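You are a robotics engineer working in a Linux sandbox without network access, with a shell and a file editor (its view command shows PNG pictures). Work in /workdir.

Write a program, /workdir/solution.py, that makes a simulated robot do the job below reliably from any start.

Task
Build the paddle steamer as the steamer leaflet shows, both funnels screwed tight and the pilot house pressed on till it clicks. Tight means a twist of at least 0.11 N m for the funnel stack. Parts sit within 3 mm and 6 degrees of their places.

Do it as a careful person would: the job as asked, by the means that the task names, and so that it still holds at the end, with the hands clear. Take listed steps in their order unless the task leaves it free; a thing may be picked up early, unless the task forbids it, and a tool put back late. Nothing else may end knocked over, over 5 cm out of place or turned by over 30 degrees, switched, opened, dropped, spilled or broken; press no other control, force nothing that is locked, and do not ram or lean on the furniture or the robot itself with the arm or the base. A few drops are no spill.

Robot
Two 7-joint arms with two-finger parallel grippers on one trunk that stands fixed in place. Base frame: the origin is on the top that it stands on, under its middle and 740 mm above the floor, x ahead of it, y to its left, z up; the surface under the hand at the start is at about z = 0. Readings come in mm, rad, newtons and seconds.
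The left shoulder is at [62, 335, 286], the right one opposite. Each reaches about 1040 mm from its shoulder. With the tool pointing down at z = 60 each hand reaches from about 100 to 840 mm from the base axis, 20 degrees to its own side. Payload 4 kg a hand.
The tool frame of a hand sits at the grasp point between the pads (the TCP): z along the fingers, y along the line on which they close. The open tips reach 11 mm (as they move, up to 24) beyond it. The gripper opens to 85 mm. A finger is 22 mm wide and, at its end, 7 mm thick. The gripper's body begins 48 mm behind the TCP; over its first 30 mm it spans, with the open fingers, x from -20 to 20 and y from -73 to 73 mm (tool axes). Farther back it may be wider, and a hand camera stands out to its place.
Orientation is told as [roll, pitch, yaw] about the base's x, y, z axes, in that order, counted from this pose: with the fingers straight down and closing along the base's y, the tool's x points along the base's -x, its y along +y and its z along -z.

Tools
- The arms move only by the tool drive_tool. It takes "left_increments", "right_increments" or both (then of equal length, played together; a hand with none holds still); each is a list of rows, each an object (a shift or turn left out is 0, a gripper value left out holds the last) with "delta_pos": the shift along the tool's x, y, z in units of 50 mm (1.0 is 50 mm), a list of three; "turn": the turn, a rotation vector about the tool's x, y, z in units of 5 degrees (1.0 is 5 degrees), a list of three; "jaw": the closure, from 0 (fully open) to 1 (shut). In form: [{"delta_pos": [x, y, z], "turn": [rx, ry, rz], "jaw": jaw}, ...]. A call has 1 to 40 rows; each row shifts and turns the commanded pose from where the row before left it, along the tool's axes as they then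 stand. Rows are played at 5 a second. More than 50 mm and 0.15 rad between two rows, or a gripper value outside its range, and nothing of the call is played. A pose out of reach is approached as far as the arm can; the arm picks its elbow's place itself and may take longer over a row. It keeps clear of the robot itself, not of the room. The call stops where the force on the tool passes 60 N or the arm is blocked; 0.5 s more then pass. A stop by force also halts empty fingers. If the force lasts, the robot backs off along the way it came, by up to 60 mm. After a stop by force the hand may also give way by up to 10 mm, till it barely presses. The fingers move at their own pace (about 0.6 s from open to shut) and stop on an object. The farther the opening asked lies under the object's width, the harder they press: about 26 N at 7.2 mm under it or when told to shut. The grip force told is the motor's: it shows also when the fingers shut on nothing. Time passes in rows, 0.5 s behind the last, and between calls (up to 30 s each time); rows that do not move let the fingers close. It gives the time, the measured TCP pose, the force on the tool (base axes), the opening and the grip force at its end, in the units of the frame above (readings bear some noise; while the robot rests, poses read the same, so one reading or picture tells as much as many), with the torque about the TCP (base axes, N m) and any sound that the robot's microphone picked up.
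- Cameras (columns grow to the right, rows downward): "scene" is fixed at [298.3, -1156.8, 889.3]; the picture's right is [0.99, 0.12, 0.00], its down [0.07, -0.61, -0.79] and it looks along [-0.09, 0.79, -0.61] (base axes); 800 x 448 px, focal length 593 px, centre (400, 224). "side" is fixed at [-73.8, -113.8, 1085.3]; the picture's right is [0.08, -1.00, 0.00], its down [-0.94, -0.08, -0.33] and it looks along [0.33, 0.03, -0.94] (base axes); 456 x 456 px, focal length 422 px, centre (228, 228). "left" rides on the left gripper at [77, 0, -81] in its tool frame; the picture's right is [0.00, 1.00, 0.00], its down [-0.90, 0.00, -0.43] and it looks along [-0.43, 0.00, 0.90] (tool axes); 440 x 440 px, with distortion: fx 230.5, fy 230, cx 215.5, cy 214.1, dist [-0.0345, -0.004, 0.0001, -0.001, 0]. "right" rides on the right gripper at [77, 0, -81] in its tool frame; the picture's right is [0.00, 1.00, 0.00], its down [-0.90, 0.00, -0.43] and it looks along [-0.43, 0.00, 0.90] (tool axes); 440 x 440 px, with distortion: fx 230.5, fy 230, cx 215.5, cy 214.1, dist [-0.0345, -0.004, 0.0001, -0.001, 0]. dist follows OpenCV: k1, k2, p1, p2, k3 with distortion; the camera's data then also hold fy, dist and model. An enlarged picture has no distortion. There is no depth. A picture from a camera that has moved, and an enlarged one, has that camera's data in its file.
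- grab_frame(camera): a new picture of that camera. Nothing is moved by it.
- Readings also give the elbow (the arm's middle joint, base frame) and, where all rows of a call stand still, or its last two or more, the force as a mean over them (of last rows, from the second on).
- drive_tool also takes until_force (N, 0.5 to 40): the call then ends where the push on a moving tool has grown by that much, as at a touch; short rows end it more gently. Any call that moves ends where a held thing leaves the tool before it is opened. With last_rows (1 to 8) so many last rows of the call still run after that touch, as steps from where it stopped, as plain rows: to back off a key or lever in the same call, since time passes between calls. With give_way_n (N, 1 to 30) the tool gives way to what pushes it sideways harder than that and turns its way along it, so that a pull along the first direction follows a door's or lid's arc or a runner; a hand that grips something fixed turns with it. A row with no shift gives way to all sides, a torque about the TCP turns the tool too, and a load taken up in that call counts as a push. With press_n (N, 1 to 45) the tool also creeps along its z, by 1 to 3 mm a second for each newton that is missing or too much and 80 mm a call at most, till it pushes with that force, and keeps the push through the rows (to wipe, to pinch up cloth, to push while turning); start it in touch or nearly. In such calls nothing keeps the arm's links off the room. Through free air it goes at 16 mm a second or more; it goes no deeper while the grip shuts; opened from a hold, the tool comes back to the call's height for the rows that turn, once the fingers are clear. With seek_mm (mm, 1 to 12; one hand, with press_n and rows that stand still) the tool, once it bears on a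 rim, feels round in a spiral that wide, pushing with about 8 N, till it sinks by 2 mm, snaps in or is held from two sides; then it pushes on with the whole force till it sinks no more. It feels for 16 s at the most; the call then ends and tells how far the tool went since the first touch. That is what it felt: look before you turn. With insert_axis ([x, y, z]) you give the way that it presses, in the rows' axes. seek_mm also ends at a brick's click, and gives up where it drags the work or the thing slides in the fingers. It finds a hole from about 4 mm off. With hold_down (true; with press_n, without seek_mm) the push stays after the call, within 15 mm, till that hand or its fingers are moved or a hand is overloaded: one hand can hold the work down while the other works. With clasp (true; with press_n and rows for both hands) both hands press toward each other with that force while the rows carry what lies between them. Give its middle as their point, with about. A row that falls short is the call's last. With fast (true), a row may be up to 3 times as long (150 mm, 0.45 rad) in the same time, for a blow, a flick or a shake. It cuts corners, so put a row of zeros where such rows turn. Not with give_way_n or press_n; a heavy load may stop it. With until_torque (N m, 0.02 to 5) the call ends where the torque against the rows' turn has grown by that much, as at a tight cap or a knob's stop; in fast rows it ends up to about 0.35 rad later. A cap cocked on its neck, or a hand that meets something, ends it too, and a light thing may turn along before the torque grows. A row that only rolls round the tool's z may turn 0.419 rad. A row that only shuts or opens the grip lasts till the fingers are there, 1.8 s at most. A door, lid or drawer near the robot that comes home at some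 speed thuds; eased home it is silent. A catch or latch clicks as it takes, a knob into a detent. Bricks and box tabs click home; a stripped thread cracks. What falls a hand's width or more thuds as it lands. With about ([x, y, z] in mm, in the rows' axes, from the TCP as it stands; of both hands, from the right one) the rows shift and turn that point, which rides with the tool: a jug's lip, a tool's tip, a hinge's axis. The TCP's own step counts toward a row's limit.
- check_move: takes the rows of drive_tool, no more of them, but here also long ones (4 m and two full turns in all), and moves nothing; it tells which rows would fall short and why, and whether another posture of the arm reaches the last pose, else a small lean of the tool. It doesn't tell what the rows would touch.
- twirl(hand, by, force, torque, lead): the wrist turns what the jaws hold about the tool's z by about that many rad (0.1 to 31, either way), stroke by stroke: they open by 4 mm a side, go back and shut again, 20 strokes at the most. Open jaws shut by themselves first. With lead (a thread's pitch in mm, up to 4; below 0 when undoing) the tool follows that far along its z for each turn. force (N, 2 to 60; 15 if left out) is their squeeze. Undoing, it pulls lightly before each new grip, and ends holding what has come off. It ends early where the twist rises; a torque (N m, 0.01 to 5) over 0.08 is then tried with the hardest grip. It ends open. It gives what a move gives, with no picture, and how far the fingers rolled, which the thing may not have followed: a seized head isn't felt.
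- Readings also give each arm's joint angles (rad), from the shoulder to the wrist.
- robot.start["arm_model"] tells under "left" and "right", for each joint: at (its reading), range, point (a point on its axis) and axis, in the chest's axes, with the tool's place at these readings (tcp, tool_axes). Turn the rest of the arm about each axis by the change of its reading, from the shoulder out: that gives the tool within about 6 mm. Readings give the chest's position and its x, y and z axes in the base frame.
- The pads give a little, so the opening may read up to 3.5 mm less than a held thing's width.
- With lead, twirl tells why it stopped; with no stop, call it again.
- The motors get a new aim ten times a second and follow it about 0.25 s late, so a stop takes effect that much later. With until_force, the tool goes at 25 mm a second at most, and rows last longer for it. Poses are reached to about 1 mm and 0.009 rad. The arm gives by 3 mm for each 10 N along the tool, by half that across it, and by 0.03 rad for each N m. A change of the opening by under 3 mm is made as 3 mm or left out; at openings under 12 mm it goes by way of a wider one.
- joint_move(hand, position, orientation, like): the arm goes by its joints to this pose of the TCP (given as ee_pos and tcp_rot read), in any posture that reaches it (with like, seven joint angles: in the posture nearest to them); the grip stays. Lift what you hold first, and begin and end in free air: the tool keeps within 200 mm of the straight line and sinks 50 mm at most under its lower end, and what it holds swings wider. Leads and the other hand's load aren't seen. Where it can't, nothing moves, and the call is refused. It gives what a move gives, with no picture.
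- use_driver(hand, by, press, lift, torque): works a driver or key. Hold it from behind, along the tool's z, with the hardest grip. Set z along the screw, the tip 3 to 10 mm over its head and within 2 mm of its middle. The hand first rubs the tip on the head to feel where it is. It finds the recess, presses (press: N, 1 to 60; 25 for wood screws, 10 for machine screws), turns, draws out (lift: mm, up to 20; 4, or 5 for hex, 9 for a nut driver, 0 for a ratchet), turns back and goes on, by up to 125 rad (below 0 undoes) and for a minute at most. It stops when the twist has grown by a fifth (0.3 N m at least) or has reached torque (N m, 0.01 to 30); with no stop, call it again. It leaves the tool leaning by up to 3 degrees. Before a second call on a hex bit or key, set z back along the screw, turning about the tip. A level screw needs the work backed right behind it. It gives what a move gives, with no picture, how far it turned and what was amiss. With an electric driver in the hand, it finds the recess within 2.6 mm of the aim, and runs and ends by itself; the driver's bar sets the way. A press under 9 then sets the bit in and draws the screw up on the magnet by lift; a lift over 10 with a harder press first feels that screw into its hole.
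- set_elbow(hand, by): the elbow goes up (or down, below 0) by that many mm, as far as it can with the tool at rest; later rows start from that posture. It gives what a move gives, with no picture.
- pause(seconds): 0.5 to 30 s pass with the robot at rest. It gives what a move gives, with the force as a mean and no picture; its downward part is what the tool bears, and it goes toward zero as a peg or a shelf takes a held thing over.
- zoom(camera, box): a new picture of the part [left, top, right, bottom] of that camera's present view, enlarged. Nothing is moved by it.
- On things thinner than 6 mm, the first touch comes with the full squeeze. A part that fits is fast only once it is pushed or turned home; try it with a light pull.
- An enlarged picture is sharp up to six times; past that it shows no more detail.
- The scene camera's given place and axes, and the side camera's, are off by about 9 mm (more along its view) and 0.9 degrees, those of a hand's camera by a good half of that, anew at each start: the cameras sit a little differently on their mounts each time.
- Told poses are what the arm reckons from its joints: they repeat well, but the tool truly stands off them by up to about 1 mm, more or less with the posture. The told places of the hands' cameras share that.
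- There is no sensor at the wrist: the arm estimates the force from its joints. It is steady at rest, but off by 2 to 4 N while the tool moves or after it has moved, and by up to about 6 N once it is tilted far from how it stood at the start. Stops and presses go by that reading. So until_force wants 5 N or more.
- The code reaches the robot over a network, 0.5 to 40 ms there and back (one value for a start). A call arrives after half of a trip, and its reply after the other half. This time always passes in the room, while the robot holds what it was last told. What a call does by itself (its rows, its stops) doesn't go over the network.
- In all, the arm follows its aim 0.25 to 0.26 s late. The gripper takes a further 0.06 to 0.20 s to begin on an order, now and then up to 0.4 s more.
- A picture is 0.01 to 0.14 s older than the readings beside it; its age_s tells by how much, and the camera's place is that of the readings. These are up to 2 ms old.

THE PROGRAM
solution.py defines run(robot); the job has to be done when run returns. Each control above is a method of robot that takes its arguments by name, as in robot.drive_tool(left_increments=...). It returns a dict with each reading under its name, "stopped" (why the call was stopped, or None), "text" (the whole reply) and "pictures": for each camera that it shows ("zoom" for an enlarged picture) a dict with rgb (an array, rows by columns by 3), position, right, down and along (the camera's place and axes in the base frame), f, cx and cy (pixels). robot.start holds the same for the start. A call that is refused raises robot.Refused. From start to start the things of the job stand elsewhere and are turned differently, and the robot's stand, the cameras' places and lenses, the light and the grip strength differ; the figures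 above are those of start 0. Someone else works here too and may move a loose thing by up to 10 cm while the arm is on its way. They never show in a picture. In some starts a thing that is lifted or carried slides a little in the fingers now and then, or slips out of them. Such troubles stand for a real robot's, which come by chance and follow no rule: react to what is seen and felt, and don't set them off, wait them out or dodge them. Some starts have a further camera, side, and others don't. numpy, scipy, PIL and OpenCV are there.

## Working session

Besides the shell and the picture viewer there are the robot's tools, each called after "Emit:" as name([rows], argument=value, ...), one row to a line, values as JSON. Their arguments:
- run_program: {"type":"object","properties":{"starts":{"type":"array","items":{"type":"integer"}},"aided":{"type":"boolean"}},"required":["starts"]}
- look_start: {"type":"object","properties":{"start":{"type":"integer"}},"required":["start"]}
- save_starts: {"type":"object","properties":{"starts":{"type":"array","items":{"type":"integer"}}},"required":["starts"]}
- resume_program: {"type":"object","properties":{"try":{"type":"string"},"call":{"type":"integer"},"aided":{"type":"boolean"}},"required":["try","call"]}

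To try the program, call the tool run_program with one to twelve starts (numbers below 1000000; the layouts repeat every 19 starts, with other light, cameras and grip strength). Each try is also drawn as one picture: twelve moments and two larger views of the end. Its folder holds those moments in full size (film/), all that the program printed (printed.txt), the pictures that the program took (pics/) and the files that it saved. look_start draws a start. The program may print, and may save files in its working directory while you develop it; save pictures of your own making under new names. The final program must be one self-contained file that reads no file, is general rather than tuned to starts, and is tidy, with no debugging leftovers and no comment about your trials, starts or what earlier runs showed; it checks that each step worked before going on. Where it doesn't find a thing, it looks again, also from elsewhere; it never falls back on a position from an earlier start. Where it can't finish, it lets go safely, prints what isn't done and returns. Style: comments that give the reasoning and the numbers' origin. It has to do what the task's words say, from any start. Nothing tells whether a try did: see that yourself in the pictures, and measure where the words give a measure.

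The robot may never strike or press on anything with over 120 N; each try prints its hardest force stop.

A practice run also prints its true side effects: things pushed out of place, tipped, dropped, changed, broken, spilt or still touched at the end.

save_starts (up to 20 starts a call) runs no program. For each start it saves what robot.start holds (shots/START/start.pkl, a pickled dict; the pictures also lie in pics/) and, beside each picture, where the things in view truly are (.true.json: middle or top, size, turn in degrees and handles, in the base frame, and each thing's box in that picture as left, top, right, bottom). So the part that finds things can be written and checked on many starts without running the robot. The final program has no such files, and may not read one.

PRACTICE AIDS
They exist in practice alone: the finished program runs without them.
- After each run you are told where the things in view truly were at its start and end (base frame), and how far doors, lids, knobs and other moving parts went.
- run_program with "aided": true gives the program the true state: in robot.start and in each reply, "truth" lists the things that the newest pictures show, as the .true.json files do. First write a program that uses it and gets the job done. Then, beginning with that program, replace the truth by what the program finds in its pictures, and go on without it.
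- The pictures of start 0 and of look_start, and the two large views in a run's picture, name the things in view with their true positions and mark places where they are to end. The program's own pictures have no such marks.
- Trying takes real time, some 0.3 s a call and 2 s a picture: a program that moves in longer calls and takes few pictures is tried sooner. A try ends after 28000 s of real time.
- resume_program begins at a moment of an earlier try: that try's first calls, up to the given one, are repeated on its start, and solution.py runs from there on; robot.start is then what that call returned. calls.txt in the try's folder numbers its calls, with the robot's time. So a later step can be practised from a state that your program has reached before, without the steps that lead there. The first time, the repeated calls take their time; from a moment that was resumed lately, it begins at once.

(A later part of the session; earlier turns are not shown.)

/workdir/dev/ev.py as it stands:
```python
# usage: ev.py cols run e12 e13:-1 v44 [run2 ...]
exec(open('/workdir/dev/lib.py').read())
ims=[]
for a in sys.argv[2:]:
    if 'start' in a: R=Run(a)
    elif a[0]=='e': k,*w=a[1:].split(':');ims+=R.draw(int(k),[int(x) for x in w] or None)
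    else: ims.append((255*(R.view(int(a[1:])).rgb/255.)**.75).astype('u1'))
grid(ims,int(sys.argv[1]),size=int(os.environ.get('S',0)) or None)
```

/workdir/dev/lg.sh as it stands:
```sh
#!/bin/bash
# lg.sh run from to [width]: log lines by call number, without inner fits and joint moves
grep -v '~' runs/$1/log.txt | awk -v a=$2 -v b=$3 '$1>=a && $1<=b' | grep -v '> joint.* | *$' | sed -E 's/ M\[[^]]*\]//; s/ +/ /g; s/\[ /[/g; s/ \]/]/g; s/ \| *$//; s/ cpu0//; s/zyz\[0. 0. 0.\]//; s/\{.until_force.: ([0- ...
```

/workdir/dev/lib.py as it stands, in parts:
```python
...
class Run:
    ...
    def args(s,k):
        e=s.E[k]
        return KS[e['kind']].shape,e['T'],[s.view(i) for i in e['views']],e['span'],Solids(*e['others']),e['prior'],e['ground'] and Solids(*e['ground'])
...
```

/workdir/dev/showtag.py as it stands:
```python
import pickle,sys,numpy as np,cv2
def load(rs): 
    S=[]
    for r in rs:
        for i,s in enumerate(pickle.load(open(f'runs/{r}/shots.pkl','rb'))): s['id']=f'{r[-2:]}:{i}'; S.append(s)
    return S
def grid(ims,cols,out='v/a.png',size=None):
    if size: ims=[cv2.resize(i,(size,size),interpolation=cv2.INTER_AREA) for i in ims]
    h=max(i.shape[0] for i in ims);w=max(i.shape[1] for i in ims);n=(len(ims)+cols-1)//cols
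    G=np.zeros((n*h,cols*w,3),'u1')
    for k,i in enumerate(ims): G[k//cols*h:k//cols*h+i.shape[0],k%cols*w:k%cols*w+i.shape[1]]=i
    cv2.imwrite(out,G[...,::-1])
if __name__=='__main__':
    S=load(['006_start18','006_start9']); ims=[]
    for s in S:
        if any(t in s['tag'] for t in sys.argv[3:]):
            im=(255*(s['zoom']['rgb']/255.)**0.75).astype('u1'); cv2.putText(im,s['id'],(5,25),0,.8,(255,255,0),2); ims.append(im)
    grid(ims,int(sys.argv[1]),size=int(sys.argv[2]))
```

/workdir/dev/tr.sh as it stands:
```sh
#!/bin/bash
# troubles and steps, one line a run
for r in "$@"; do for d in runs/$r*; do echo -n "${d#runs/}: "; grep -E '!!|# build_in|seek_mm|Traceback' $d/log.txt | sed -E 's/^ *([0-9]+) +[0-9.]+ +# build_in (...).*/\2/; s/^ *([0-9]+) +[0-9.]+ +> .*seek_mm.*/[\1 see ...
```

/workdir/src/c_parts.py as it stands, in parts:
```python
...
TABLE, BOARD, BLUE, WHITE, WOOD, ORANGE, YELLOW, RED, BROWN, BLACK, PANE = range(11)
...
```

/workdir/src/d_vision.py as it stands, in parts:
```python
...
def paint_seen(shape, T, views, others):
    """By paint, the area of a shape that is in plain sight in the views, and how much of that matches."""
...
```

```bash
cd /workdir && W=900 dev/tr.sh 022_start78; grep -n 'find ROOF' runs/022_start78/log.txt | cut -c1-200; grep -E 'fit ROOF' runs/022_start78/log.txt | grep -v '~' | tail -12 | cut -c1-200; cat dev/t4.py; cat dev/t5.py
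```

```text
022_start78: BAR [64 reach: barrel is not where it was s0] BAR WHE SAL DEC BER ROO [327 side_look: roof slipped out of the fingers s1] [337 reach: roof lies otherwise than was thought s2] [341 reach: roof lies otherwise than was thought s3] [346 reach: roof lies otherwise than was thought s4] [350 reach: roof lies otherwise than was thought s5] [355 reach: roof lies otherwise than was thought s6] [359 reach: roof lies otherwise than was thought s7] [364 reach: roof lies otherwise than was thought s8] [369 reach: roof lies otherwise than was thought s9] [374 reach: roof lies otherwise than was thought s10] [379 reach: roof lies otherwise than was thought s11] [384 reach: roof lies otherwise than was thought s12] [389 reach: roof lies otherwise than was thought s13] [394 reach: roof lies otherwise than was thought s14] [394 build_in: roof could not be built in s15] 

107:  60   93.0 e80 find ROOF [ 223.7 -222.1   24.1] [ 224.4 -222.2   15.7] zyz[ 173.3    4.8 -178.2] merit=1.33
1264: 332  455.3   e1398 find ROOF [274.6  15.8  16.7] [275.3  15.5   8.2] zyz[ 156.9    5.3 -111.3] merit=1.23
 389  539.7    e1473 fit ROOF v206-206 span6 moved[ 1.92  0.95  0.22  0.   -0.    0.3 ] share 0.31 merit 0.79 7:0.99
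 389  539.7    e1474 fit ROOF v206-206 span6 moved[0.38 0.49 1.24 3.58 3.73 0.2 ] share 0.63 merit 1.11 7:0.99
 389  539.7    e1475 fit ROOF v206-206 span6 moved[ 2.49 -0.25  0.57 -0.01 -0.01 -0.97] share 0.16 merit 0.00 7:0.99
 389  539.7    e1476 fit ROOF v206-206 span6 moved[ 0.69  0.51 -2.63  5.1   4.95  0.35] share 0.34 merit 0.81 7:0.97
 391  541.5    e1477 fit ROOF v207-207 span6 moved[ 0.14  0.72  0.33 -0.02  0.01  0.34] share 0.38 merit 0.86 7:0.99
 391  541.5    e1478 fit ROOF v207-207 span6 moved[-0.22  0.2  -0.37 -0.41 -0.4  -0.03] share 0.71 merit 1.19 7:0.99
 391  541.5    e1479 fit ROOF v207-207 span6 moved[-2.23 -3.72  0.59 -0.03  0.01 -0.52] share 0.25 merit 0.00 7:0.97
 391  541.5    e1480 fit ROOF v207-207 span6 moved[-2.76 -2.39 -3.85  1.78  1.28  0.14] share 0.52 merit 0.99 7:0.97
 394  546.2    e1481 fit ROOF v207-209 span4 moved[ 1.08 -0.65  6.52  0.12 -0.33  0.01] share 0.51 merit 1.00 7:0.99
 394  546.2    e1482 fit ROOF v207-209 span4 moved[ 0.4  -0.5  -0.5  -3.17 -3.38 -0.17] share 0.85 merit 1.34 7:1.00
 394  546.2    e1483 fit ROOF v207-209 span4 moved[-2.51 -4.62  5.96 -0.2  -0.09 -0.24] share 0.38 merit 0.85 7:0.97
 394  546.2    e1484 fit ROOF v207-209 span4 moved[ 0.36 -0.43 -0.76  0.06 -0.16  0.  ] share 0.54 merit 1.02 7:0.97
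exec(open('/workdir/dev/lib.py').read())
cal=pickle.load(open('dev/cal.pkl','rb'));rng=np.random.default_rng(0);W={};IM=[]
for r in RUNS:
    if len(sys.argv)>1 and r[-2:] not in sys.argv[1:]: continue
    arms,V,T=loadviews(r);V=[v for v in V if v.tag=='tile'];t0=time.time()
    for h,a in arms.items(): a.camera_error=cal[r,h][0]
    room=measure_room(V);row=[]
    
    known=[]
    for K in KIT:
        DEBUG=K.name==os.environ.get('K');merit,th=find(K,V,known,room,rng)
        if merit<LIKELY: row.append(f'MISS {K.name} {merit:.2f}')
        if th is None: continue
        known.append(Thing(K,on_table(th) if K is TRAY else th))
    for th in known:
        K=th.kind
        if K in KIT[1:KIT.index(TRAY)]:
            m,P=settle(K,th.pose@K.alike,V,solids_of(t for t in known if t is not th),room,6)
            if m: th.pose=P
        ts=[t for t in T if KINDS.get(t['name']) is K]
        if not ts: continue
        t=min(ts,key=lambda t:norm(th.middle-t['centre']));e=th.middle-t['centre'];R=th.pose[:3,:3];tilt=degrees_between(R[:,2],Z);dy=np.degrees(wrap(np.arctan2(R[1,0],R[0,0])-rad(t['yaw'])))
        if K.round or t['tilt']>30 and K is not WHEEL: dy=0
        if K is HOUSE: dy=(dy+45)%90-45
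        if K is WHEEL: dy=(dy+90)%180-90
        dt=tilt-t['tilt'] if K is not BARREL and K is not WHEEL else ((tilt-t['tilt']+22)%45-22) if K is WHEEL else abs(tilt-90)-abs(t['tilt']-90)
        if (norm(e)>3.5 and not(K is TRAY and norm(e)>200)) or abs(dy)>4 and norm(e)<200 or abs(dt)>4: row.append(f'{K.name}{e.round()} yaw{dy:.0f} tilt{tilt:.0f}/{t["tilt"]}')
    if os.environ.get('IM'): IM+=[overlay(v,[(t.kind.shape,t.pose) for t in known]) for v in V]
    W[r]=(room,[(list(KINDS.values()).index(t.kind),t.pose) for t in known])
    print(r[-2:],' '.join(row),f'{time.time()-t0:.0f}s',flush=True)
if len(sys.argv)==1: pickle.dump({k:((v[0].poses,v[0].halves,v[0].round),v[1]) for k,v in W.items()},open('dev/worlds.pkl','wb'))
elif IM: grid(IM,4)
exec(open('/workdir/dev/lib.py').read())
W=pickle.load(open('dev/worlds.pkl','rb'));rng=np.random.default_rng(0)
def truth_pose(t,K):
    R=rot(Z,rad(t['yaw']))
    if t['tilt']>20 and K is not WHEEL: R=R@rot(Y,rad(t['tilt']))
    return pose(np.array(t['centre'])-R@K.shape.middle,R)
for r in RUNS:
    if len(sys.argv)>1 and r[-2:] not in sys.argv[1:]: continue
    n=int(r[-2:]);st=pickle.load(open(f'/workdir/shots/{n%19}/start.pkl','rb'));arms=[Arm(st,h) for h in ('left','right')]
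    for a in arms: a.joints=PARKED.copy();a.tool=a.forward(a.joints)[2]
    room=TRUNK+Solids(*[x[2:] for x in W[r][0]]);KS=list(KINDS.values());things=[];found=[(KS[i],T) for i,T in W[r][1]]
    for t in pickle.load(open(r+'/truth.pkl','rb')):
        K=KINDS.get(t['name'])
        if K is None: continue
        th=Thing(K,truth_pose(t,K))
        if t['tilt']>20:
            c=[T for k,T in found if k is K and norm(Thing(k,T).middle-t['centre'])<8]
            if c: th=Thing(K,c[0]);th.pose=shifted(th.pose,t['centre']-th.middle)
        th.pose=tidied(K,th.pose);things.append(th)
    class Fake: start=st;Refused=KeyError
    B=Builder(Fake);B.arms=arms;B.room=room;B.things=things
    B.hull=hull=[t for t in things if t.kind is HULL][0];row=[];t0=time.time()
    for K,seat in STEPS:
        th=[t for t in things if t.kind is K and t.seat is None][0]
        for k in range(4):
            S=room+solids_of(t for t in things if t is not th)
            try: p=B.plan(th,seat)
            except Trouble as e: row.append(K.name[:4]+':FAIL');th.lost=False;break
            direct=p.goal is None
            if p.thing is not th: row.append("move "+p.thing.kind.name);p.thing.pose=p.goal;continue
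            g=opening((th.pose@p.tool)[None],p.width,S)[0][0];m=(g-p.width)/2;a,b=tilt(th.pose@p.tool),tilt(p.tool) if direct else tilt(p.goal@p.tool)
            if p.cost>(8 if direct else 14) or m<5 or not direct and rest_of(K,p.goal)[0]==rest_of(K,th.pose)[0]: row.append(f"{K.name[:4]}:{p.arm.name[0]}{'' if direct else '*%d'%rest_of(K,p.goal)[0]} {p.cost:.1f} m{m:.0f} {a:.0f}")
            if direct: break
            th.pose=tidied(K,p.goal)
        th.seat=seat;th.pose=tidied(K,hull.pose@th.seat)
    print(n%19,' | '.join(row),f'{time.time()-t0:.0f}s',flush=True)
    row=[]
    for K,seat in STEPS[:3]:
        th=next(t for t in things if t.seat is seat); th.seat=None
        goals,costs=free_places(th,K.rests[0],things,room,arms); th.pose=goals[costs.argmin()]
        p=B.onward(th,seat); f=next(t for t in things if t.kind is FLAGSTAFF)
        if p is None: f.lost=True; p2=B.onward(th,seat); f.lost=False
        row.append(f"{K.name[:4]} {p.cost:.1f} tilt{tilt(p.tool):.0f}" if p else f"{K.name[:4]} none; without flag {p2 and round(p2.cost,1)}")
        th.seat=seat; th.pose=hull.pose@seat
    print('   again:',' | '.join(row),flush=True)
```

```bash
cd /workdir && S=360 python3 dev/ev.py 4 022_start78 e1398 && ls runs/022_start78 && du -sh runs | tail -1 && df -h /workdir | tail -1
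```

```text
calls.txt
events.pkl
film
film.png
log.txt
pics
printed.txt
solution.py
5.1G	runs
/dev/vda        252G  6.6G   75G   9% /
```

View /workdir/v/a.png

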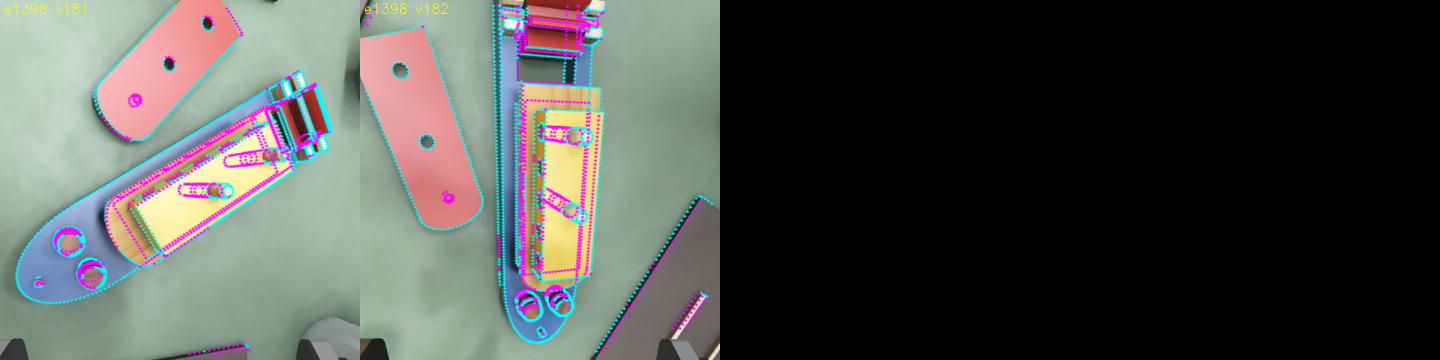

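```bash
cd /workdir && cat > dev/peg.py <<'EOF'
import sys; sys.path.insert(0,'/workdir/dev')
from lib import *
for d in sorted(glob.glob('/workdir/runs/02[12]_*')):
    R=Run(d.split('/')[-1]); row=[]; last={}
    for k,e in enumerate(R.E):
        if e.get('kind')=='ROOF' and e['ground'] is not None and e['out'][1]>.6 and e['out'][0][2,2]>.9:
            key=tuple(e['views'])
            if key not in last or e['out'][1]>R.E[last[key]]['out'][1]: last[key]=k
    for k in list(last.values())[:7]:
        sh,T,views,span,others,prior,ground=R.args(k); T=R.E[k]['out'][0]
        seen,m=paint_seen(sh,T,views,others)
        row.append(f"{seen[WOOD]:.0f}:{m[WOOD]/max(seen[WOOD],1):.2f}")
    print(R.n,' '.join(row),flush=True)
EOF
python3 dev/peg.py
```

```text
57 276:0.44 275:0.01 71:0.58 146:0.52 185:0.40 139:0.57 69:0.59
58 265:0.47 202:0.48 75:0.50 152:0.48 207:0.39 145:0.51 75:0.53
59 368:0.32 73:0.51 151:0.50 229:0.45 283:0.57 214:0.54 137:0.61
60 252:0.52 52:1.00 104:0.97 156:0.95
61 342:0.43 342:0.44 60:0.85 120:0.83 179:0.82
62 283:0.33 283:0.32 75:0.51 153:0.48 215:0.40 244:0.75 184:0.73
66 429:0.26
67 224:0.33 70:0.55 144:0.55 218:0.53
69 262:0.50 57:0.74 124:0.80 188:0.78
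72 272:0.39 56:0.82 119:0.73 185:0.74 147:0.52 74:0.51
73 442:0.40 441:0.40 74:0.51 152:0.46 213:0.40
75 213:0.44 203:0.46 57:0.87 120:0.80 185:0.74 139:0.61 70:0.58
78 366:0.31 74:0.53 151:0.48 230:0.44 130:0.00 76:0.00 154:0.00
79 254:0.50 54:0.96 110:0.87 167:0.81 146:0.54 73:0.54
80 341:0.43 60:0.79 119:0.73 178:0.76 286:0.57 217:0.53
82 257:0.46 74:0.42 152:0.42 230:0.41 299:0.54 230:0.58
83 409:0.39 74:0.52 151:0.47 230:0.44 135:0.64 68:0.62
85 428:0.38 425:0.33 74:0.50 152:0.45 231:0.43 139:0.59 70:0.60
86 224:0.38 223:0.40 60:0.71 128:0.68 70:0.59 144:0.57 220:0.52
87 350:0.40 74:0.47 152:0.45 204:0.38 134:0.38 134:0.57 135:0.53
88 263:0.51 263:0.51 59:0.79 122:0.80 187:0.71 131:0.58 58:0.71
89 344:0.47 343:0.45 75:0.55 153:0.49 231:0.44 139:0.44 69:0.49
92 441:0.40 74:0.47 152:0.44 230:0.41 283:0.56 214:0.54
93 255:0.50 59:0.80 123:0.79 188:0.75 244:0.44 174:0.39
```

```bash
cd /workdir && grep 'ROOF' runs/021_start57/log.txt | grep -v '~' | head -20 | cut -c1-180
```

```text
  57   86.8 e84 find ROOF [ 313.2 -360.8   26. ] [ 312.9 -360.9   17.6] zyz[  13.9    1.8 -108.4] merit=1.34
  57   86.8 e645 fit ROOF v5-11 span6 moved[-0.96 -1.44  2.99 -0.06  0.16 -0.03] share 0.73 merit 1.21 7:0.98
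  57   86.8 e646 fit ROOF v5-11 span6 moved[ 0.18  0.27  0.79  0.29 -0.43 -0.05] share 0.85 merit 1.33 7:0.99
  57   86.8 e647 fit ROOF v5-11 span6 moved[-0.76  2.76  1.12 -0.02  0.11 -0.34] share 0.55 merit 1.02 7:0.98
  57   86.8 e648 fit ROOF v5-11 span6 moved[ 0.36  1.87  1.03  0.18  0.26 -0.02] share 0.63 merit 1.10 7:0.98
 335  463.6 # build_in ROOF [-3.  0. 88.] zyz[0. 0. 0.]
 335  463.6  # offset ROOF@[ 313. -361.   27.] [-3.  0. 88.] zyz[0. 0. 0.]
 335  463.6  # offset ROOF@[ 313. -361.   27.] [-3.  0. 88.] zyz[0. 0. 0.]
 335  463.6  # plan ROOF@[ 313. -361.   27.] [-3.  0. 88.] zyz[0. 0. 0.]
 335  463.6  = plan plan ROOF right cost 6.1 w56.0 tip[-0.9  0.  -0.4] tilt15 direct cpu0
 335  463.6  # pick_up plan ROOF right cost 6.1 w56.0 tip[-0.9  0.  -0.4] tilt15 direct
 335  463.6   # reach plan ROOF right cost 6.1 w56.0 tip[-0.9  0.  -0.4] tilt15 direct
 339  471.8    e1413 fit ROOF v187-187 span6 moved[-0.36  0.25  0.71  0.01  0.   -0.55] share 0.19 merit 0.00 7:0.99
 339  471.8    e1414 fit ROOF v187-187 span6 moved[ 0.01 -0.29 -0.56  0.39 -1.71 -0.03] share 0.91 merit 1.39 7:1.00
 339  471.8    e1415 fit ROOF v187-187 span6 moved[ 0.48  1.    0.27  0.01 -0.01  0.56] share 0.22 merit 0.00 7:0.99
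 339  471.8    e1416 fit ROOF v187-187 span6 moved[ 0.08  1.37 -0.28 -0.34 -0.86  0.  ] share 0.52 merit 1.00 7:0.99
 342  476.5    e1417 fit ROOF v187-189 span4 moved[-0.03 -0.05  8.23 -0.   -0.01  0.03] share 0.94 merit 1.43 7:1.00
 342  476.5    e1418 fit ROOF v187-189 span4 moved[-0.08 -0.04 -0.12 -0.    0.33  0.03] share 0.94 merit 1.43 7:1.00
 342  476.5    e1419 fit ROOF v187-189 span4 moved[0.07 1.05 6.76 0.02 0.02 0.03] share 0.43 merit 0.92 7:1.00
 342  476.5    e1420 fit ROOF v187-189 span4 moved[ 0.    1.4   0.45 -0.68  0.94  0.02] share 0.57 merit 1.06 7:0.99
```

```bash
cd /workdir && grep -h "until_force': 12" runs/02[12]_*/log.txt | grep STOP | sed -E 's/ M\[[^]]*\]//; s/ +/ /g; s/\{.until_force.: 12.0\}//; s/STOP stopped in row ([0-9]+)[^|]*/R\1/' | cut -c1-150; echo; grep -h "until_force': 8" runs/022_start8[0-3]/log.txt | grep STOP | sed -E 's/ M\[[^]]*\]//; s/ +/ /g; s/\{.until_force.: 8.0\}//; s/STOP stopped in row ([0-9]+)[^|]*/R\1/' | cut -c1-150 | head -14
```

```text
 112 198.5 > drive l 31  [232.7 96. 55.1] tilt37 gap22.4/40 F[ 0.3 -2.9 0.1] err[-0.9 -0.1 17.86] R30| 
 113 199.9 > drive l 5  [234.1 96.3 54. ] tilt37 gap22.4/39 F[ 1.5 -1.9 2.2] err[ 0.5 0.2 16.76] R4| 
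 398 655.3 > drive r 8  [ 272.7 -356.3 57.2] tilt12 gap37.8/0 F[-0.1 -0.2 2.9] err[ 0.36 0.91 24.56] R4| 
 399 656.5 > drive r 6  [ 271.7 -356.3 54.7] tilt12 gap37.8/0 F[-2.3 1.9 2.5] err[-0.64 0.91 22.06] R4| 
 400 657.7 > drive r 6  [ 272.8 -356.1 53.6] tilt12 gap37.8/0 F[ 0.3 -1.3 1.3] err[ 0.46 1.11 20.96] R3| 
 407 671.8 > drive r 8  [ 272.6 -356.6 59.5] tilt12 gap37.8/1 F[ 0.2 -0.4 1.8] err[ 0.24 0.29 26.88] R4| 
 408 673.0 > drive r 7  [ 272. -355.9 58.5] tilt12 gap37.4/0 F[0.9 1.4 2.7] err[-0.36 0.99 25.88] R3| 
 415 687.7 > drive r 8  [ 272.6 -355.9 43.2] tilt12 gap38.2/0 F[0.4 2.6 2.6] err[ 0.45 0.85 10.93] R8| 
 416 688.8 > drive r 4  [ 272.6 -354.7 43.8] tilt12 gap38.2/0 F[-0.3 -1.3 1.5] err[ 0.45 2.05 11.53] R3| 
 423 703.8 > drive r 8  [ 272.4 -356. 41.8] tilt11 gap37.8/0 F[-1. 2.9 3.2] err[0.21 0.98 9.25] R8| 
 424 705.0 > drive r 3  [ 272.4 -355.1 42.1] tilt12 gap37.8/0 F[-1.3 -0.4 1.1] err[0.21 1.88 9.55] R3| 
 431 719.6 > drive r 8  [ 272.5 -356.6 48.7] tilt12 gap38.2/0 F[-0.5 3. 4.6] err[ 0.25 0.5 16.02] R7| 
 432 720.8 > drive r 5  [ 273. -355.4 48.3] tilt12 gap38.2/0 F[0.7 3.6 5.6] err[ 0.75 1.7 15.62] R3| 
 439 735.6 > drive r 8  [ 272.9 -356.1 46.2] tilt12 gap37.8/0 F[-2.3 -1.4 4.1] err[ 0.59 0.91 13.55] R7| 
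 440 736.7 > drive r 4  [ 272.8 -354.8 46.8] tilt12 gap37.8/0 F[-0.2 -0.5 1.3] err[ 0.49 2.21 14.15] R3| 
 146 241.7 > drive l 23  [131.1 23.5 66.3] tilt35 gap47.6/28 F[-1.4 -1.4 -0.7] err[0.17 0.38 7.47] R23| 
 147 243.3 > drive l 3  [131.3 22.9 62.4] tilt35 gap47.6/28 F[ 0.2 0. -1. ] err[ 0.37 -0.22 3.57] R3| 
 484 763.1 > drive r 6  [ 293.1 -415.4 36.2] tilt5 gap72.3/0 F[-1.4 0.5 1.6] err[-0.13 0.14 6.13] R6| 
 485 764.5 > drive r 3  [ 293.3 -415.6 34.2] tilt4 gap72.3/0 F[-0.7 -0.4 1.8] err[ 0.07 -0.06 4.13] R3| 
 486 765.7 > drive r 2  [ 293.6 -415.2 34.6] tilt5 gap72.3/0 F[-1.6 0.2 2.8] err[0.37 0.34 4.53] R2| 

 85 151.4 > drive l 14  [398.5 154.1 52.3] tilt16 gap22.4/26 F[ 0. -0.7 1.3] err[ 0.96 -0.74 3.99] R14| 
 117 192.8 > drive l 14  [411.1 121.2 51.1] tilt30 gap22.0/26 F[ 1. -1.6 1.3] err[-0.62 0.12 3.86] R14| 
 152 239.3 > drive l 21  [187.4 28. 37.5] tilt15 gap47.6/26 F[-0.2 0.4 0.8] err[-1.07 0.27 4.39] R19| 
 193 286.0 > drive l 36  [307.7 93.3 52.5] tilt30 gap51.9/25 F[-0.1 -0.4 1. ] err[-0.98 -0.46 4.67] R35| 
 236 328.9 > drive l 30  [303.4 90.6 69.7] tilt0 gap60.1/26 F[-1.3 -0.7 0.4] err[ 0.26 -0.04 4.83] R29| 
 276 368.6 > drive l 28  [302.7 89.8 92.2] tilt1 gap42.0/26 F[ 0.4 -0.2 1.1] err[0.3 0.36 4.83] R28| 
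 319 417.1 > drive r 23  [299.8 87.6 105.5] tilt0 gap56.0/26 F[-2.9 -0.4 1.5] err[0.38 0.2 5.14] R23| 
 348 461.3 > drive r 15  [ 254.6 -279.1 48.9] tilt46 gap22.0/26 F[ 0.2 -1.8 3.7] err[-0.2 0.41 6.85] R13| 
 349 462.9 > drive r 8  [ 254.8 -279.1 48.8] tilt46 gap22.0/26 F[ 0.5 -2.9 3.1] err[0. 0.41 6.9 ] R6| 
 379 511.5 > drive l 20  [261.7 67.8 165.6] tilt2 gap25.6/26 F[-0.8 -1. 0.4] err[-0.21 0.04 13.63] R12| 
 380 513.3 > drive l 15  [261.8 67.8 165.6] tilt2 gap25.6/26 F[-1.2 -0.4 0.1] err[-0.11 0.04 14. ] R6| 
 416 668.1 > drive l 15  [ 141. -123.2 31.9] tilt2 gap22.0/26 F[ 0.8 -1.1 0.7] err[ 0.2 -1.09 6.78] R15| 
 417 670.0 > drive l 8  [ 140.8 -121.5 31.6] tilt2 gap22.0/26 F[-0.4 -1.3 -0.4] err[0. 0.61 6.7 ] R7| 
 440 722.5 > drive r 15  [ 159.1 -119.9 36.8] tilt61 gap22.0/26 F[ 1.5 -1.2 3.9] err[2.03 0.05 7.3 ] R11| 
```

```bash
cd /workdir && dev/lg.sh 022_start85 388 462 170 | grep -vE 'fit |offset' | head -70
```

```text
 390 634.9 = build_in False cpu10
 390 634.9 # build_in FUNNEL [-2. 0. 96.] 
 390 634.9 # plan FUNNEL@[268. -351. 12.] [-2. 0. 96.] 
 390 634.9 = plan plan FUNNEL right cost 6.2 w22 tip[-3.4 -0. 29.1] tilt75 [233.5 -340. 11.] zyz[-0. 87.7 180.] cpu1
 390 634.9 # pick_up plan FUNNEL right cost 6.2 w22 tip[-3.4 -0. 29.1] tilt75 [233.5 -340. 11.] zyz[-0. 87.7 180.]
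 390 634.9 # reach plan FUNNEL right cost 6.2 w22 tip[-3.4 -0. 29.1] tilt75 [233.5 -340. 11.] zyz[-0. 87.7 180.]
 391 638.3 > drive r 1 [368.6 176.3 195.1] tilt3 gap85.0/0 F[-0.9 -2.1 0.1] err[0.1 -0.3 -0.7]
 396 653.6 > drive r 29 u12 [273.6 -357.2 64.3] tilt12 gap37.8/0 F[-0.2 0.7 6.5] err[0.48 -0.04 1.64]
 398 655.3 > drive r 8 u12 [272.7 -356.3 57.2] tilt12 gap37.8/0 F[-0.1 -0.2 2.9] err[0.36 0.91 24.56] STOP stopped in row 4 (right hand): the force on the tool changed by
 399 656.5 > drive r 6 u12 [271.7 -356.3 54.7] tilt12 gap37.8/0 F[-2.3 1.9 2.5] err[-0.64 0.91 22.06] STOP stopped in row 4 (right hand): the force on the tool changed by
 400 657.7 > drive r 6 u12 [272.8 -356.1 53.6] tilt12 gap37.8/0 F[0.3 -1.3 1.3] err[0.46 1.11 20.96] STOP stopped in row 3 (right hand): the force on the tool changed by 
 400 657.7 !! reach Trouble the right hand met something on its way down s0
 400 657.7 # plan FUNNEL@[267. -351. 13.] [-2. 0. 96.] 
 400 657.7 = plan plan FUNNEL right cost 5.7 w22 tip[-3.4 -0. 29.1] tilt75 [233.5 -340. 11.] zyz[-0. 87.7 180.] cpu1
 400 657.7 # pick_up plan FUNNEL right cost 5.7 w22 tip[-3.4 -0. 29.1] tilt75 [233.5 -340. 11.] zyz[-0. 87.7 180.]
 400 657.7 # reach plan FUNNEL right cost 5.7 w22 tip[-3.4 -0. 29.1] tilt75 [233.5 -340. 11.] zyz[-0. 87.7 180.]
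 401 661.3 > drive r 8 [272.7 -357.2 201.7] tilt12 gap37.8/0 F[-0.3 -0.6 -0.8] err[-0.1 -1.1 0.27]
 402 662.6 > drive r 1 [272.8 -357.3 201.5] tilt12 gap85.0/0 F[-0.3 -0.6 -0.6] err[0. -1.2 0.07]
 405 670.2 > drive r 29 u12 [272.4 -356.9 63.7] tilt12 gap37.8/1 F[-1.8 1.8 5.4] err[0.08 0.4 0.87]
 407 671.8 > drive r 8 u12 [272.6 -356.6 59.5] tilt12 gap37.8/1 F[0.2 -0.4 1.8] err[0.24 0.29 26.88] STOP stopped in row 4 (right hand): the force on the tool changed by 
 408 673.0 > drive r 7 u12 [272. -355.9 58.5] tilt12 gap37.4/0 F[0.9 1.4 2.7] err[-0.36 0.99 25.88] STOP stopped in row 3 (right hand): the force on the tool changed by a
 408 673.0 !! reach Trouble the right hand met something on its way down s1
 408 673.0 # plan FUNNEL@[267. -351. 13.] [-2. 0. 96.] 
 408 673.0 = plan plan FUNNEL right cost 5.7 w22 tip[-3.4 -0. 29.1] tilt75 [233.5 -340. 11.] zyz[-0. 87.7 180.] cpu1
 408 673.0 # pick_up plan FUNNEL right cost 5.7 w22 tip[-3.4 -0. 29.1] tilt75 [233.5 -340. 11.] zyz[-0. 87.7 180.]
 408 673.0 # reach plan FUNNEL right cost 5.7 w22 tip[-3.4 -0. 29.1] tilt75 [233.5 -340. 11.] zyz[-0. 87.7 180.]
 409 676.6 > drive r 8 [272.6 -360.9 200.6] tilt13 gap37.8/0 F[0.8 -0.8 -0.3] err[0.6 -5. -0.92]
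 410 677.7 > drive r 1 [273. -360.2 201.] tilt13 gap85.0/0 F[0.4 -0.3 1.5] err[0.4 0.7 0.4]
 413 685.4 > drive r 29 u12 [272.3 -356. 63.6] tilt13 gap38.2/1 F[0. 0.5 5.4] err[0.29 0.17 0.87]
 415 687.7 > drive r 8 u12 [272.6 -355.9 43.2] tilt12 gap38.2/0 F[0.4 2.6 2.6] err[0.45 0.85 10.93] STOP stopped in row 8 (right hand): the force on the tool changed by a
 416 688.8 > drive r 4 u12 [272.6 -354.7 43.8] tilt12 gap38.2/0 F[-0.3 -1.3 1.5] err[0.45 2.05 11.53] STOP stopped in row 3 (right hand): the force on the tool changed by
 416 688.8 !! reach Trouble the right hand met something on its way down s2
 416 688.8 # plan FUNNEL@[267. -351. 12.] [-2. 0. 96.] 
 416 688.8 = plan plan FUNNEL right cost 5.8 w22 tip[-3.4 -0. 29.1] tilt75 [233.5 -340. 11.] zyz[-0. 87.7 180.] cpu2
 416 688.8 # pick_up plan FUNNEL right cost 5.8 w22 tip[-3.4 -0. 29.1] tilt75 [233.5 -340. 11.] zyz[-0. 87.7 180.]
 416 688.8 # reach plan FUNNEL right cost 5.8 w22 tip[-3.4 -0. 29.1] tilt75 [233.5 -340. 11.] zyz[-0. 87.7 180.]
 417 692.5 > drive r 8 [272.5 -355.1 201.3] tilt12 gap38.2/0 F[-1.6 -1.7 1.9] err[-0.1 -0.4 -0.02]
 418 693.6 > drive r 1 [272.5 -355.2 201.2] tilt12 gap84.6/0 F[-1.1 -1.1 1.3] err[-0.1 -0.5 -0.12]
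 421 701.3 > drive r 29 u12 [273.1 -356.9 63.6] tilt12 gap37.8/0 F[-1.8 1.4 6.8] err[0.55 0.21 0.62]
 423 703.8 > drive r 8 u12 [272.4 -356. 41.8] tilt11 gap37.8/0 F[-1. 2.9 3.2] err[0.21 0.98 9.25] STOP stopped in row 8 (right hand): the force on the tool changed by as 
 424 705.0 > drive r 3 u12 [272.4 -355.1 42.1] tilt12 gap37.8/0 F[-1.3 -0.4 1.1] err[0.21 1.88 9.55] STOP stopped in row 3 (right hand): the force on the tool changed by 
 424 705.0 !! reach Trouble the right hand met something on its way down s3
 424 705.0 # plan FUNNEL@[267. -351. 13.] [-2. 0. 96.] 
 424 705.0 = plan plan FUNNEL right cost 5.8 w22 tip[-3.4 -0. 29.1] tilt75 [233.5 -340. 11.] zyz[-0. 87.7 180.] cpu1
 424 705.0 # pick_up plan FUNNEL right cost 5.8 w22 tip[-3.4 -0. 29.1] tilt75 [233.5 -340. 11.] zyz[-0. 87.7 180.]
 424 705.0 # reach plan FUNNEL right cost 5.8 w22 tip[-3.4 -0. 29.1] tilt75 [233.5 -340. 11.] zyz[-0. 87.7 180.]
 425 708.6 > drive r 8 [272.1 -356.3 201.] tilt12 gap37.8/0 F[-0.2 -1.5 0.3] err[-0.3 -1.2 -0.47]
 426 709.8 > drive r 1 [272.6 -356.2 200.9] tilt12 gap85.0/0 F[0. -1.1 1.6] err[0.2 -1.1 -0.57]
 429 717.4 > drive r 29 u12 [273.1 -356.8 63.5] tilt12 gap38.2/0 F[-1. -0.1 3.8] err[0.5 0.15 0.61]
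 431 719.6 > drive r 8 u12 [272.5 -356.6 48.7] tilt12 gap38.2/0 F[-0.5 3. 4.6] err[0.25 0.5 16.02] STOP stopped in row 7 (right hand): the force on the tool changed by as
 432 720.8 > drive r 5 u12 [273. -355.4 48.3] tilt12 gap38.2/0 F[0.7 3.6 5.6] err[0.75 1.7 15.62] STOP stopped in row 3 (right hand): the force on the tool changed by as 
 432 720.8 !! reach Trouble the right hand met something on its way down s4
 432 720.8 # plan FUNNEL@[267. -351. 13.] [-2. 0. 96.] 
 432 720.8 = plan plan FUNNEL right cost 5.8 w22 tip[-3.4 -0. 29.1] tilt75 [233.5 -340. 11.] zyz[-0. 87.7 180.] cpu2
 432 720.8 # pick_up plan FUNNEL right cost 5.8 w22 tip[-3.4 -0. 29.1] tilt75 [233.5 -340. 11.] zyz[-0. 87.7 180.]
 432 720.8 # reach plan FUNNEL right cost 5.8 w22 tip[-3.4 -0. 29.1] tilt75 [233.5 -340. 11.] zyz[-0. 87.7 180.]
 433 724.5 > drive r 8 [273. -362.6 200.7] tilt13 gap38.2/0 F[-1.1 -2.3 0.3] err[0. -7.2 -0.62]
 434 725.8 > drive r 1 [273. -362.7 200.5] tilt13 gap84.6/0 F[-1.1 -2.4 0.5] err[0. -0.1 -0.2]
 437 733.4 > drive r 29 u12 [272.6 -356.7 63.6] tilt12 gap38.2/0 F[-0.4 1.4 3.1] err[0.17 0.36 0.74]
 439 735.6 > drive r 8 u12 [272.9 -356.1 46.2] tilt12 gap37.8/0 F[-2.3 -1.4 4.1] err[0.59 0.91 13.55] STOP stopped in row 7 (right hand): the force on the tool changed by
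 440 736.7 > drive r 4 u12 [272.8 -354.8 46.8] tilt12 gap37.8/0 F[-0.2 -0.5 1.3] err[0.49 2.21 14.15] STOP stopped in row 3 (right hand): the force on the tool changed by
 440 736.7 !! reach Trouble the right hand met something on its way down s5
 440 736.7 # plan FUNNEL@[267. -351. 13.] [-2. 0. 96.] 
 440 736.7 = plan plan FUNNEL right cost 5.8 w22 tip[-3.4 -0. 29.1] tilt75 [233.5 -340. 11.] zyz[-0. 87.7 180.] cpu2
 440 736.7 # pick_up plan FUNNEL right cost 5.8 w22 tip[-3.4 -0. 29.1] tilt75 [233.5 -340. 11.] zyz[-0. 87.7 180.]
 440 736.7 # reach plan FUNNEL right cost 5.8 w22 tip[-3.4 -0. 29.1] tilt75 [233.5 -340. 11.] zyz[-0. 87.7 180.]
 441 740.4 > drive r 8 [272.6 -355.5 201.5] tilt12 gap37.8/0 F[0.5 -1. 1.7] err[-0.2 -0.7 0.16]
 442 741.5 > drive r 1 [272.8 -355.1 201.3] tilt12 gap85.0/0 F[0.2 -1.3 2.4] err[0. -0.3 -0.04]
 445 749.1 > drive r 29 u12 [272.8 -357. 64.] tilt12 gap37.8/0 F[0.1 0.5 4.8] err[0.41 0.16 0.99]
 447 751.5 > drive r 8 u12 [272.9 -355.7 34.9] tilt11 gap37.4/0 F[-0.9 5.4 7.] err[0.56 1.24 2.2]
```

```bash
cd /workdir && W=1500 dev/tr.sh 022_start86; dev/lg.sh 022_start86 125 175 190 | grep -vE ' fit |offset' | head -60; grep -h 'plan plan WHEEL' runs/0{19,20,21,22}_*/log.txt | awk '{print $7,$9,$10,$11,$12,$13,$14,$15,$16}' | cut -c1-70 | sort | uniq -c | sort -k1nr | head -0
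```

```text
022_start86: BAR BAR WHE [155 seek] [158 fit_on: paddle wheel stuck over its seat s0] [158 fit_on: part is held the wrong way for that s1] [243 seek] [245 fit_on: paddle wheel stuck over its seat s2] [250 side_look: hull is not where it was s3] [259 side_look: paddle wheel slipped out of the fingers s4] [322 plan: there is no room to take hold of the paddle wheel s5] [327 plan: there is no room to take hold of the paddle wheel s6] [331 plan: there is no room to take hold of the paddle wheel s7] [335 plan: there is no room to take hold of the paddle wheel s8] SAL DEC BER ROO [486 reach: right hand met something on its way down s9] FUN FUN FLA [691 reach: flagstaff lies otherwise than was thought s10] [715 reach: flagstaff lies otherwise than was thought s11] HOU [842 seek] 

 126 217.3 > drive l 16 u12 [451.6 451.7 89.7] tilt30 gap64.0/0 F[-0.7 0. 1.4] err[-0.24 -0.49 -0.17]
 128 220.7 > drive l 12 u12 [452.2 451.8 38.6] tilt30 gap64.0/0 F[1.1 -1.7 1.2] err[0.35 -0.5 -0.93]
 131 222.8 > drive l 1 [452.2 452. 39.1] tilt30 gap47.6/29 F[0.9 -1.6 1.7] err[0.35 -0.3 -0.43]
 133 222.8 e776+2 grip WHEEL change [-0.16 -0.8 0.03 -0.1 -0.12 -0.64] share 0.92 best 0.92
 134 224.4 > drive l 4 [451.8 452. 53.8] tilt30 gap47.6/29 F[0.3 -0.1 -1.3] err[-0.05 -0.3 -0.73]
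 135 226.1 > drive l 6 [451.5 452.2 165.8] tilt30 gap47.6/29 F[-1.2 -2.2 -2.] err[-0.35 -0.1 -0.07]
 135 226.1 # fit_on left [-135.3 0. 30.] 
 137 231.7 # side_look left HULL@[254. 71. 54.]
 141 235.7 = side_look ..
 143 235.7 e781+2 grip WHEEL change [-1.61 0.07 -2.42 0.39 -2. 0.1] share 0.93 best 0.93
 146 241.7 > drive l 23 u12 [131.1 23.5 66.3] tilt35 gap47.6/28 F[-1.4 -1.4 -0.7] err[0.17 0.38 7.47] STOP stopped in row 23 (left hand): the force on the tool changed by as much as was aske
 147 243.3 > drive l 3 u12 [131.3 22.9 62.4] tilt35 gap47.6/28 F[0.2 0. -1.] err[0.37 -0.22 3.57] STOP stopped in row 3 (left hand): the force on the tool changed by as much as was asked; th
 148 244.2 > drive l 2 u12 [131.1 22.8 62.3] tilt35 gap47.6/28 F[-0.2 -0.8 7.] err[0.17 -0.32 3.47]
 150 244.2 e787+20 grip WHEEL change [0.28 0.09 -4.74 -0.12 -5.54 -0.12] share 0.92 best 0.93
 153 247.3 > drive l 4 u12 [126.6 24.9 52.5] tilt40 gap47.6/28 F[-3.5 1. 10.1] err[-2.03 0.36 1.15]
 153 247.3 # feel_down left [128.6 24.5 29.3] zyz[127.5 139.9 -155.8] 19
 154 249.2 > drive l 21 u8 [127.7 24.9 50.8] tilt40 gap47.3/27 F[-0.9 -0.4 0.3] err[-0.93 0.36 25.45] STOP stopped in row 7 (left hand): the force on the tool changed by as much as was asked
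 154 249.2 = feel_down 21.45
 155 266.3 > drive l 3 {'press_n': 10, 'insert_axis': array([-0.59, 0.26, 0.76]), 'seek_mm': 5} [123.3 29.8 43.4] tilt40 gap47.3/27 F[-1.3 -3.3 5.3] err[-4.4 4.9 -7.4] | the left tool went s
 155 266.3 # feel_down left [123.3 29.8 29.3] zyz[127.5 139.9 -155.8] 19
 156 267.6 > drive l 14 u8 [123.8 29.8 43.5] tilt40 gap47.3/27 F[-0.4 -2.3 0.2] err[0.5 0. 19.1] STOP stopped in row 4 (left hand): the force on the tool changed by as much as was asked; the
 156 267.6 = feel_down 14.15
 158 267.6 e811+20 grip WHEEL change [9.55 -0.11 -3.99 -0.41 -33.93 0.31] share 0.31 best 0.82
 158 267.6 !! fit_on Trouble the paddle wheel stuck over its seat s0
 158 267.6 # fit_on left [-135.3 0. 30.] 
 158 267.6 !! fit_on NoWay the part is held the wrong way for that s1
 158 267.6 # set_down left
 159 272.0 > drive l 7 [123.6 30.4 168.3] tilt40 gap47.3/27 F[-0.5 -0.1 -1.] err[-0.2 0.6 0.7]
 164 279.3 e832+20 grip WHEEL change [0.7 -0.3 -0.65 0.04 -0.14 0.08] share 0.87 best 0.88
 165 286.8 > drive l 24 u12 [447.3 549.4 50.9] tilt17 gap47.3/27 F[-1.1 -0.7 0.2] err[-0.48 -0.43 -0.25]
 167 286.8 e853+20 grip WHEEL change [-0.06 -0.05 0.35 0.04 0.12 -0.15] share 0.88 best 0.88
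 168 290.6 > drive l 5 u12 [447.3 549. 33.7] tilt17 gap47.3/27 F[-0.9 -2.1 0.8] err[-0.52 -0.79 -0.82]
 168 290.6 # feel_down left [447.8 549.8 24.5] zyz[120.7 163.7 -178.8] 0
 169 293.8 > drive l 15 u8 [447.9 548.6 26.8] tilt17 gap47.3/27 F[0.3 -3.1 2.] err[0.08 -1.19 6.28] STOP stopped in row 13 (left hand): the force on the tool changed by as much as was asked;
 170 295.6 > drive l 8 u8 [447.9 550. 26.] tilt17 gap47.3/27 F[1.4 -0.6 1.6] err[0.08 0.21 6.2] STOP stopped in row 6 (left hand): the force on the tool changed by as much as was asked; the 
 170 295.6 = feel_down 1.48
 170 295.6 # let_go left 47.60
 171 296.6 > drive l 1 [447.9 550.2 26.] tilt16 gap63.7/0 F[1.3 -0.8 -0.2] err[0. 0.2 0.]
 171 296.6 # plan WHEEL@[440. 560. 32.] [-135.3 0. 30.] 
 171 296.6 = plan plan WHEEL left cost 6.8 w47.6 tip[0. -7.8 -13.5] tilt60 [440. 560. 32.4] zyz[-180. 55.2 90.] cpu2
 171 296.6 # pick_up plan WHEEL left cost 6.8 w47.6 tip[0. -7.8 -13.5] tilt60 [440. 560. 32.4] zyz[-180. 55.2 90.]
 171 296.6 # reach plan WHEEL left cost 6.8 w47.6 tip[0. -7.8 -13.5] tilt60 [440. 560. 32.4] zyz[-180. 55.2 90.]
 172 300.2 > drive l 7 [446.2 550.8 158.3] tilt16 gap63.7/0 F[-1.9 -0.5 0.7] err[-1.7 0.8 1.17]
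 173 301.1 > drive l 1 [446.1 550.8 158.3] tilt16 gap85.0/0 F[-2. -0.5 0.6] err[-1.8 0.8 1.17]
```

```bash
cd /workdir && python3 dev/why.py 022_start86 5 WHEEL; dev/lg.sh 022_start86 259 345 170 | grep -E 'find|plan |!!' | head -30; python3 dev/why.py 022_start87 1 ROOF
```

```text
hull [233.3 101.9  54.8] tilt 0.3 yaw 31.0 ; saloon block [211.  458.9  24. ] tilt 0.1 yaw -43.0 ; promenade deck [328.  372.8  22. ] tilt 1.3 yaw -93.0 ; berth block [ 216.7 -279.6   22.3] tilt 0.0 yaw -89.0 ; roof [ 295.6 -398.6   19.6] tilt 5.8 yaw -96.0 ; paddle wheel [118.2  31.5  33.3] tilt 19.6 yaw 31.0 ; board [ 317.  -279.7    9. ] tilt 0.0 yaw -89.0 ; board [335.4 375.2   9. ] tilt 0.0 yaw -94.0 ; pilot house [ 451.4 -208.3   24.3] tilt 0.0 yaw 61.0 ; funnel [415.7 -42.2  12. ] tilt 87.6 yaw -19.0 ; funnel [ 213.9 -173.1   21.1] tilt 87.6 yaw 70.0 ; flagstaff [ 490.8 -259.8   18.3] tilt 64.9 yaw 103.0 ; 
left 94 posture 48 high 82 room 0 best room -1.9 posture&high 48 best room then -1.9 all 0 tilts []
right 94 posture 42 high 82 room 0 best room -1.9 posture&high 42 best room then -4.1 all 0 tilts []
 259 467.4 !! side_look Trouble the paddle wheel slipped out of the fingers s4
 264 473.4 e1104 find WHEEL None
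 283 492.7 e1131 find WHEEL [242. 326.7 33.2] [242. 326.7 33.2] zyz[-19.2 0.1 143.2] merit=1.25
 283 492.7 # plan WHEEL@[242. 327. 33.] [-135.3 0. 30.] 
 283 492.7 = plan plan WHEEL left cost 8.8 w47.6 tip[0. 1.8 -12.] tilt30 direct
 283 492.7 # pick_up plan WHEEL left cost 8.8 w47.6 tip[0. 1.8 -12.] tilt30 direct
 283 492.7 # reach plan WHEEL left cost 8.8 w47.6 tip[0. 1.8 -12.] tilt30 direct
 322 548.8 # plan WHEEL@[118. 32. 33.] [-135.3 0. 30.] 
 322 548.8 !! plan Trouble there is no room to take hold of the paddle wheel s5
 327 558.1 e1206 find WHEEL [117.4 30.5 32.3] [117.4 30.5 32.3] zyz[15.8 27.2 -162.8] merit=1.12
 327 558.1 # plan WHEEL@[117. 31. 32.] [-135.3 0. 30.] 
 327 558.1 !! plan Trouble there is no room to take hold of the paddle wheel s6
 331 568.7 e1241 find WHEEL [117. 29.1 31.8] [117. 29.1 31.8] zyz[-145.5 15.5 177.1] merit=1.16
 331 568.7 # plan WHEEL@[117. 29. 32.] [-135.3 0. 30.] 
 331 568.7 !! plan Trouble there is no room to take hold of the paddle wheel s7
 335 580.6 e1276 find WHEEL [116.9 29. 32.2] [116.9 29. 32.2] zyz[-143.4 14.5 175.1] merit=1.11
 335 580.6 # plan WHEEL@[117. 29. 32.] [-135.3 0. 30.] 
 335 580.6 !! plan Trouble there is no room to take hold of the paddle wheel s8
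 339 592.0 e1319 find WHEEL [117.5 30.1 30.8] [117.5 30.1 30.8] zyz[-145.9 18.9 177.1] merit=1.23
hull [245.6 -81.5  54.2] tilt 0.3 yaw -23.0 ; roof [ 167.3 -144.9    9.1] tilt 0.0 yaw -23.0 ; board [334.5 241.2   9. ] tilt 0.0 yaw -85.0 ; board [ 276.4 -361.7    9. ] tilt 0.0 yaw -98.0 ; pilot house [ 384.9 -477.    24.1] tilt 0.0 yaw -73.0 ; funnel [ 421.5 -382.8   18.3] tilt 101.2 yaw -18.0 ; funnel [ 254.3 -451.9   21.4] tilt 87.7 yaw -153.0 ; flagstaff [360.   38.8  34.1] tilt 0.1 yaw 120.0 ; 
left 890 posture 547 high 766 room 0 best room -1.6 posture&high 547 best room then -3.1 all 0 tilts []
right 890 posture 288 high 766 room 0 best room -1.6 posture&high 288 best room then -8.6 all 0 tilts []
```

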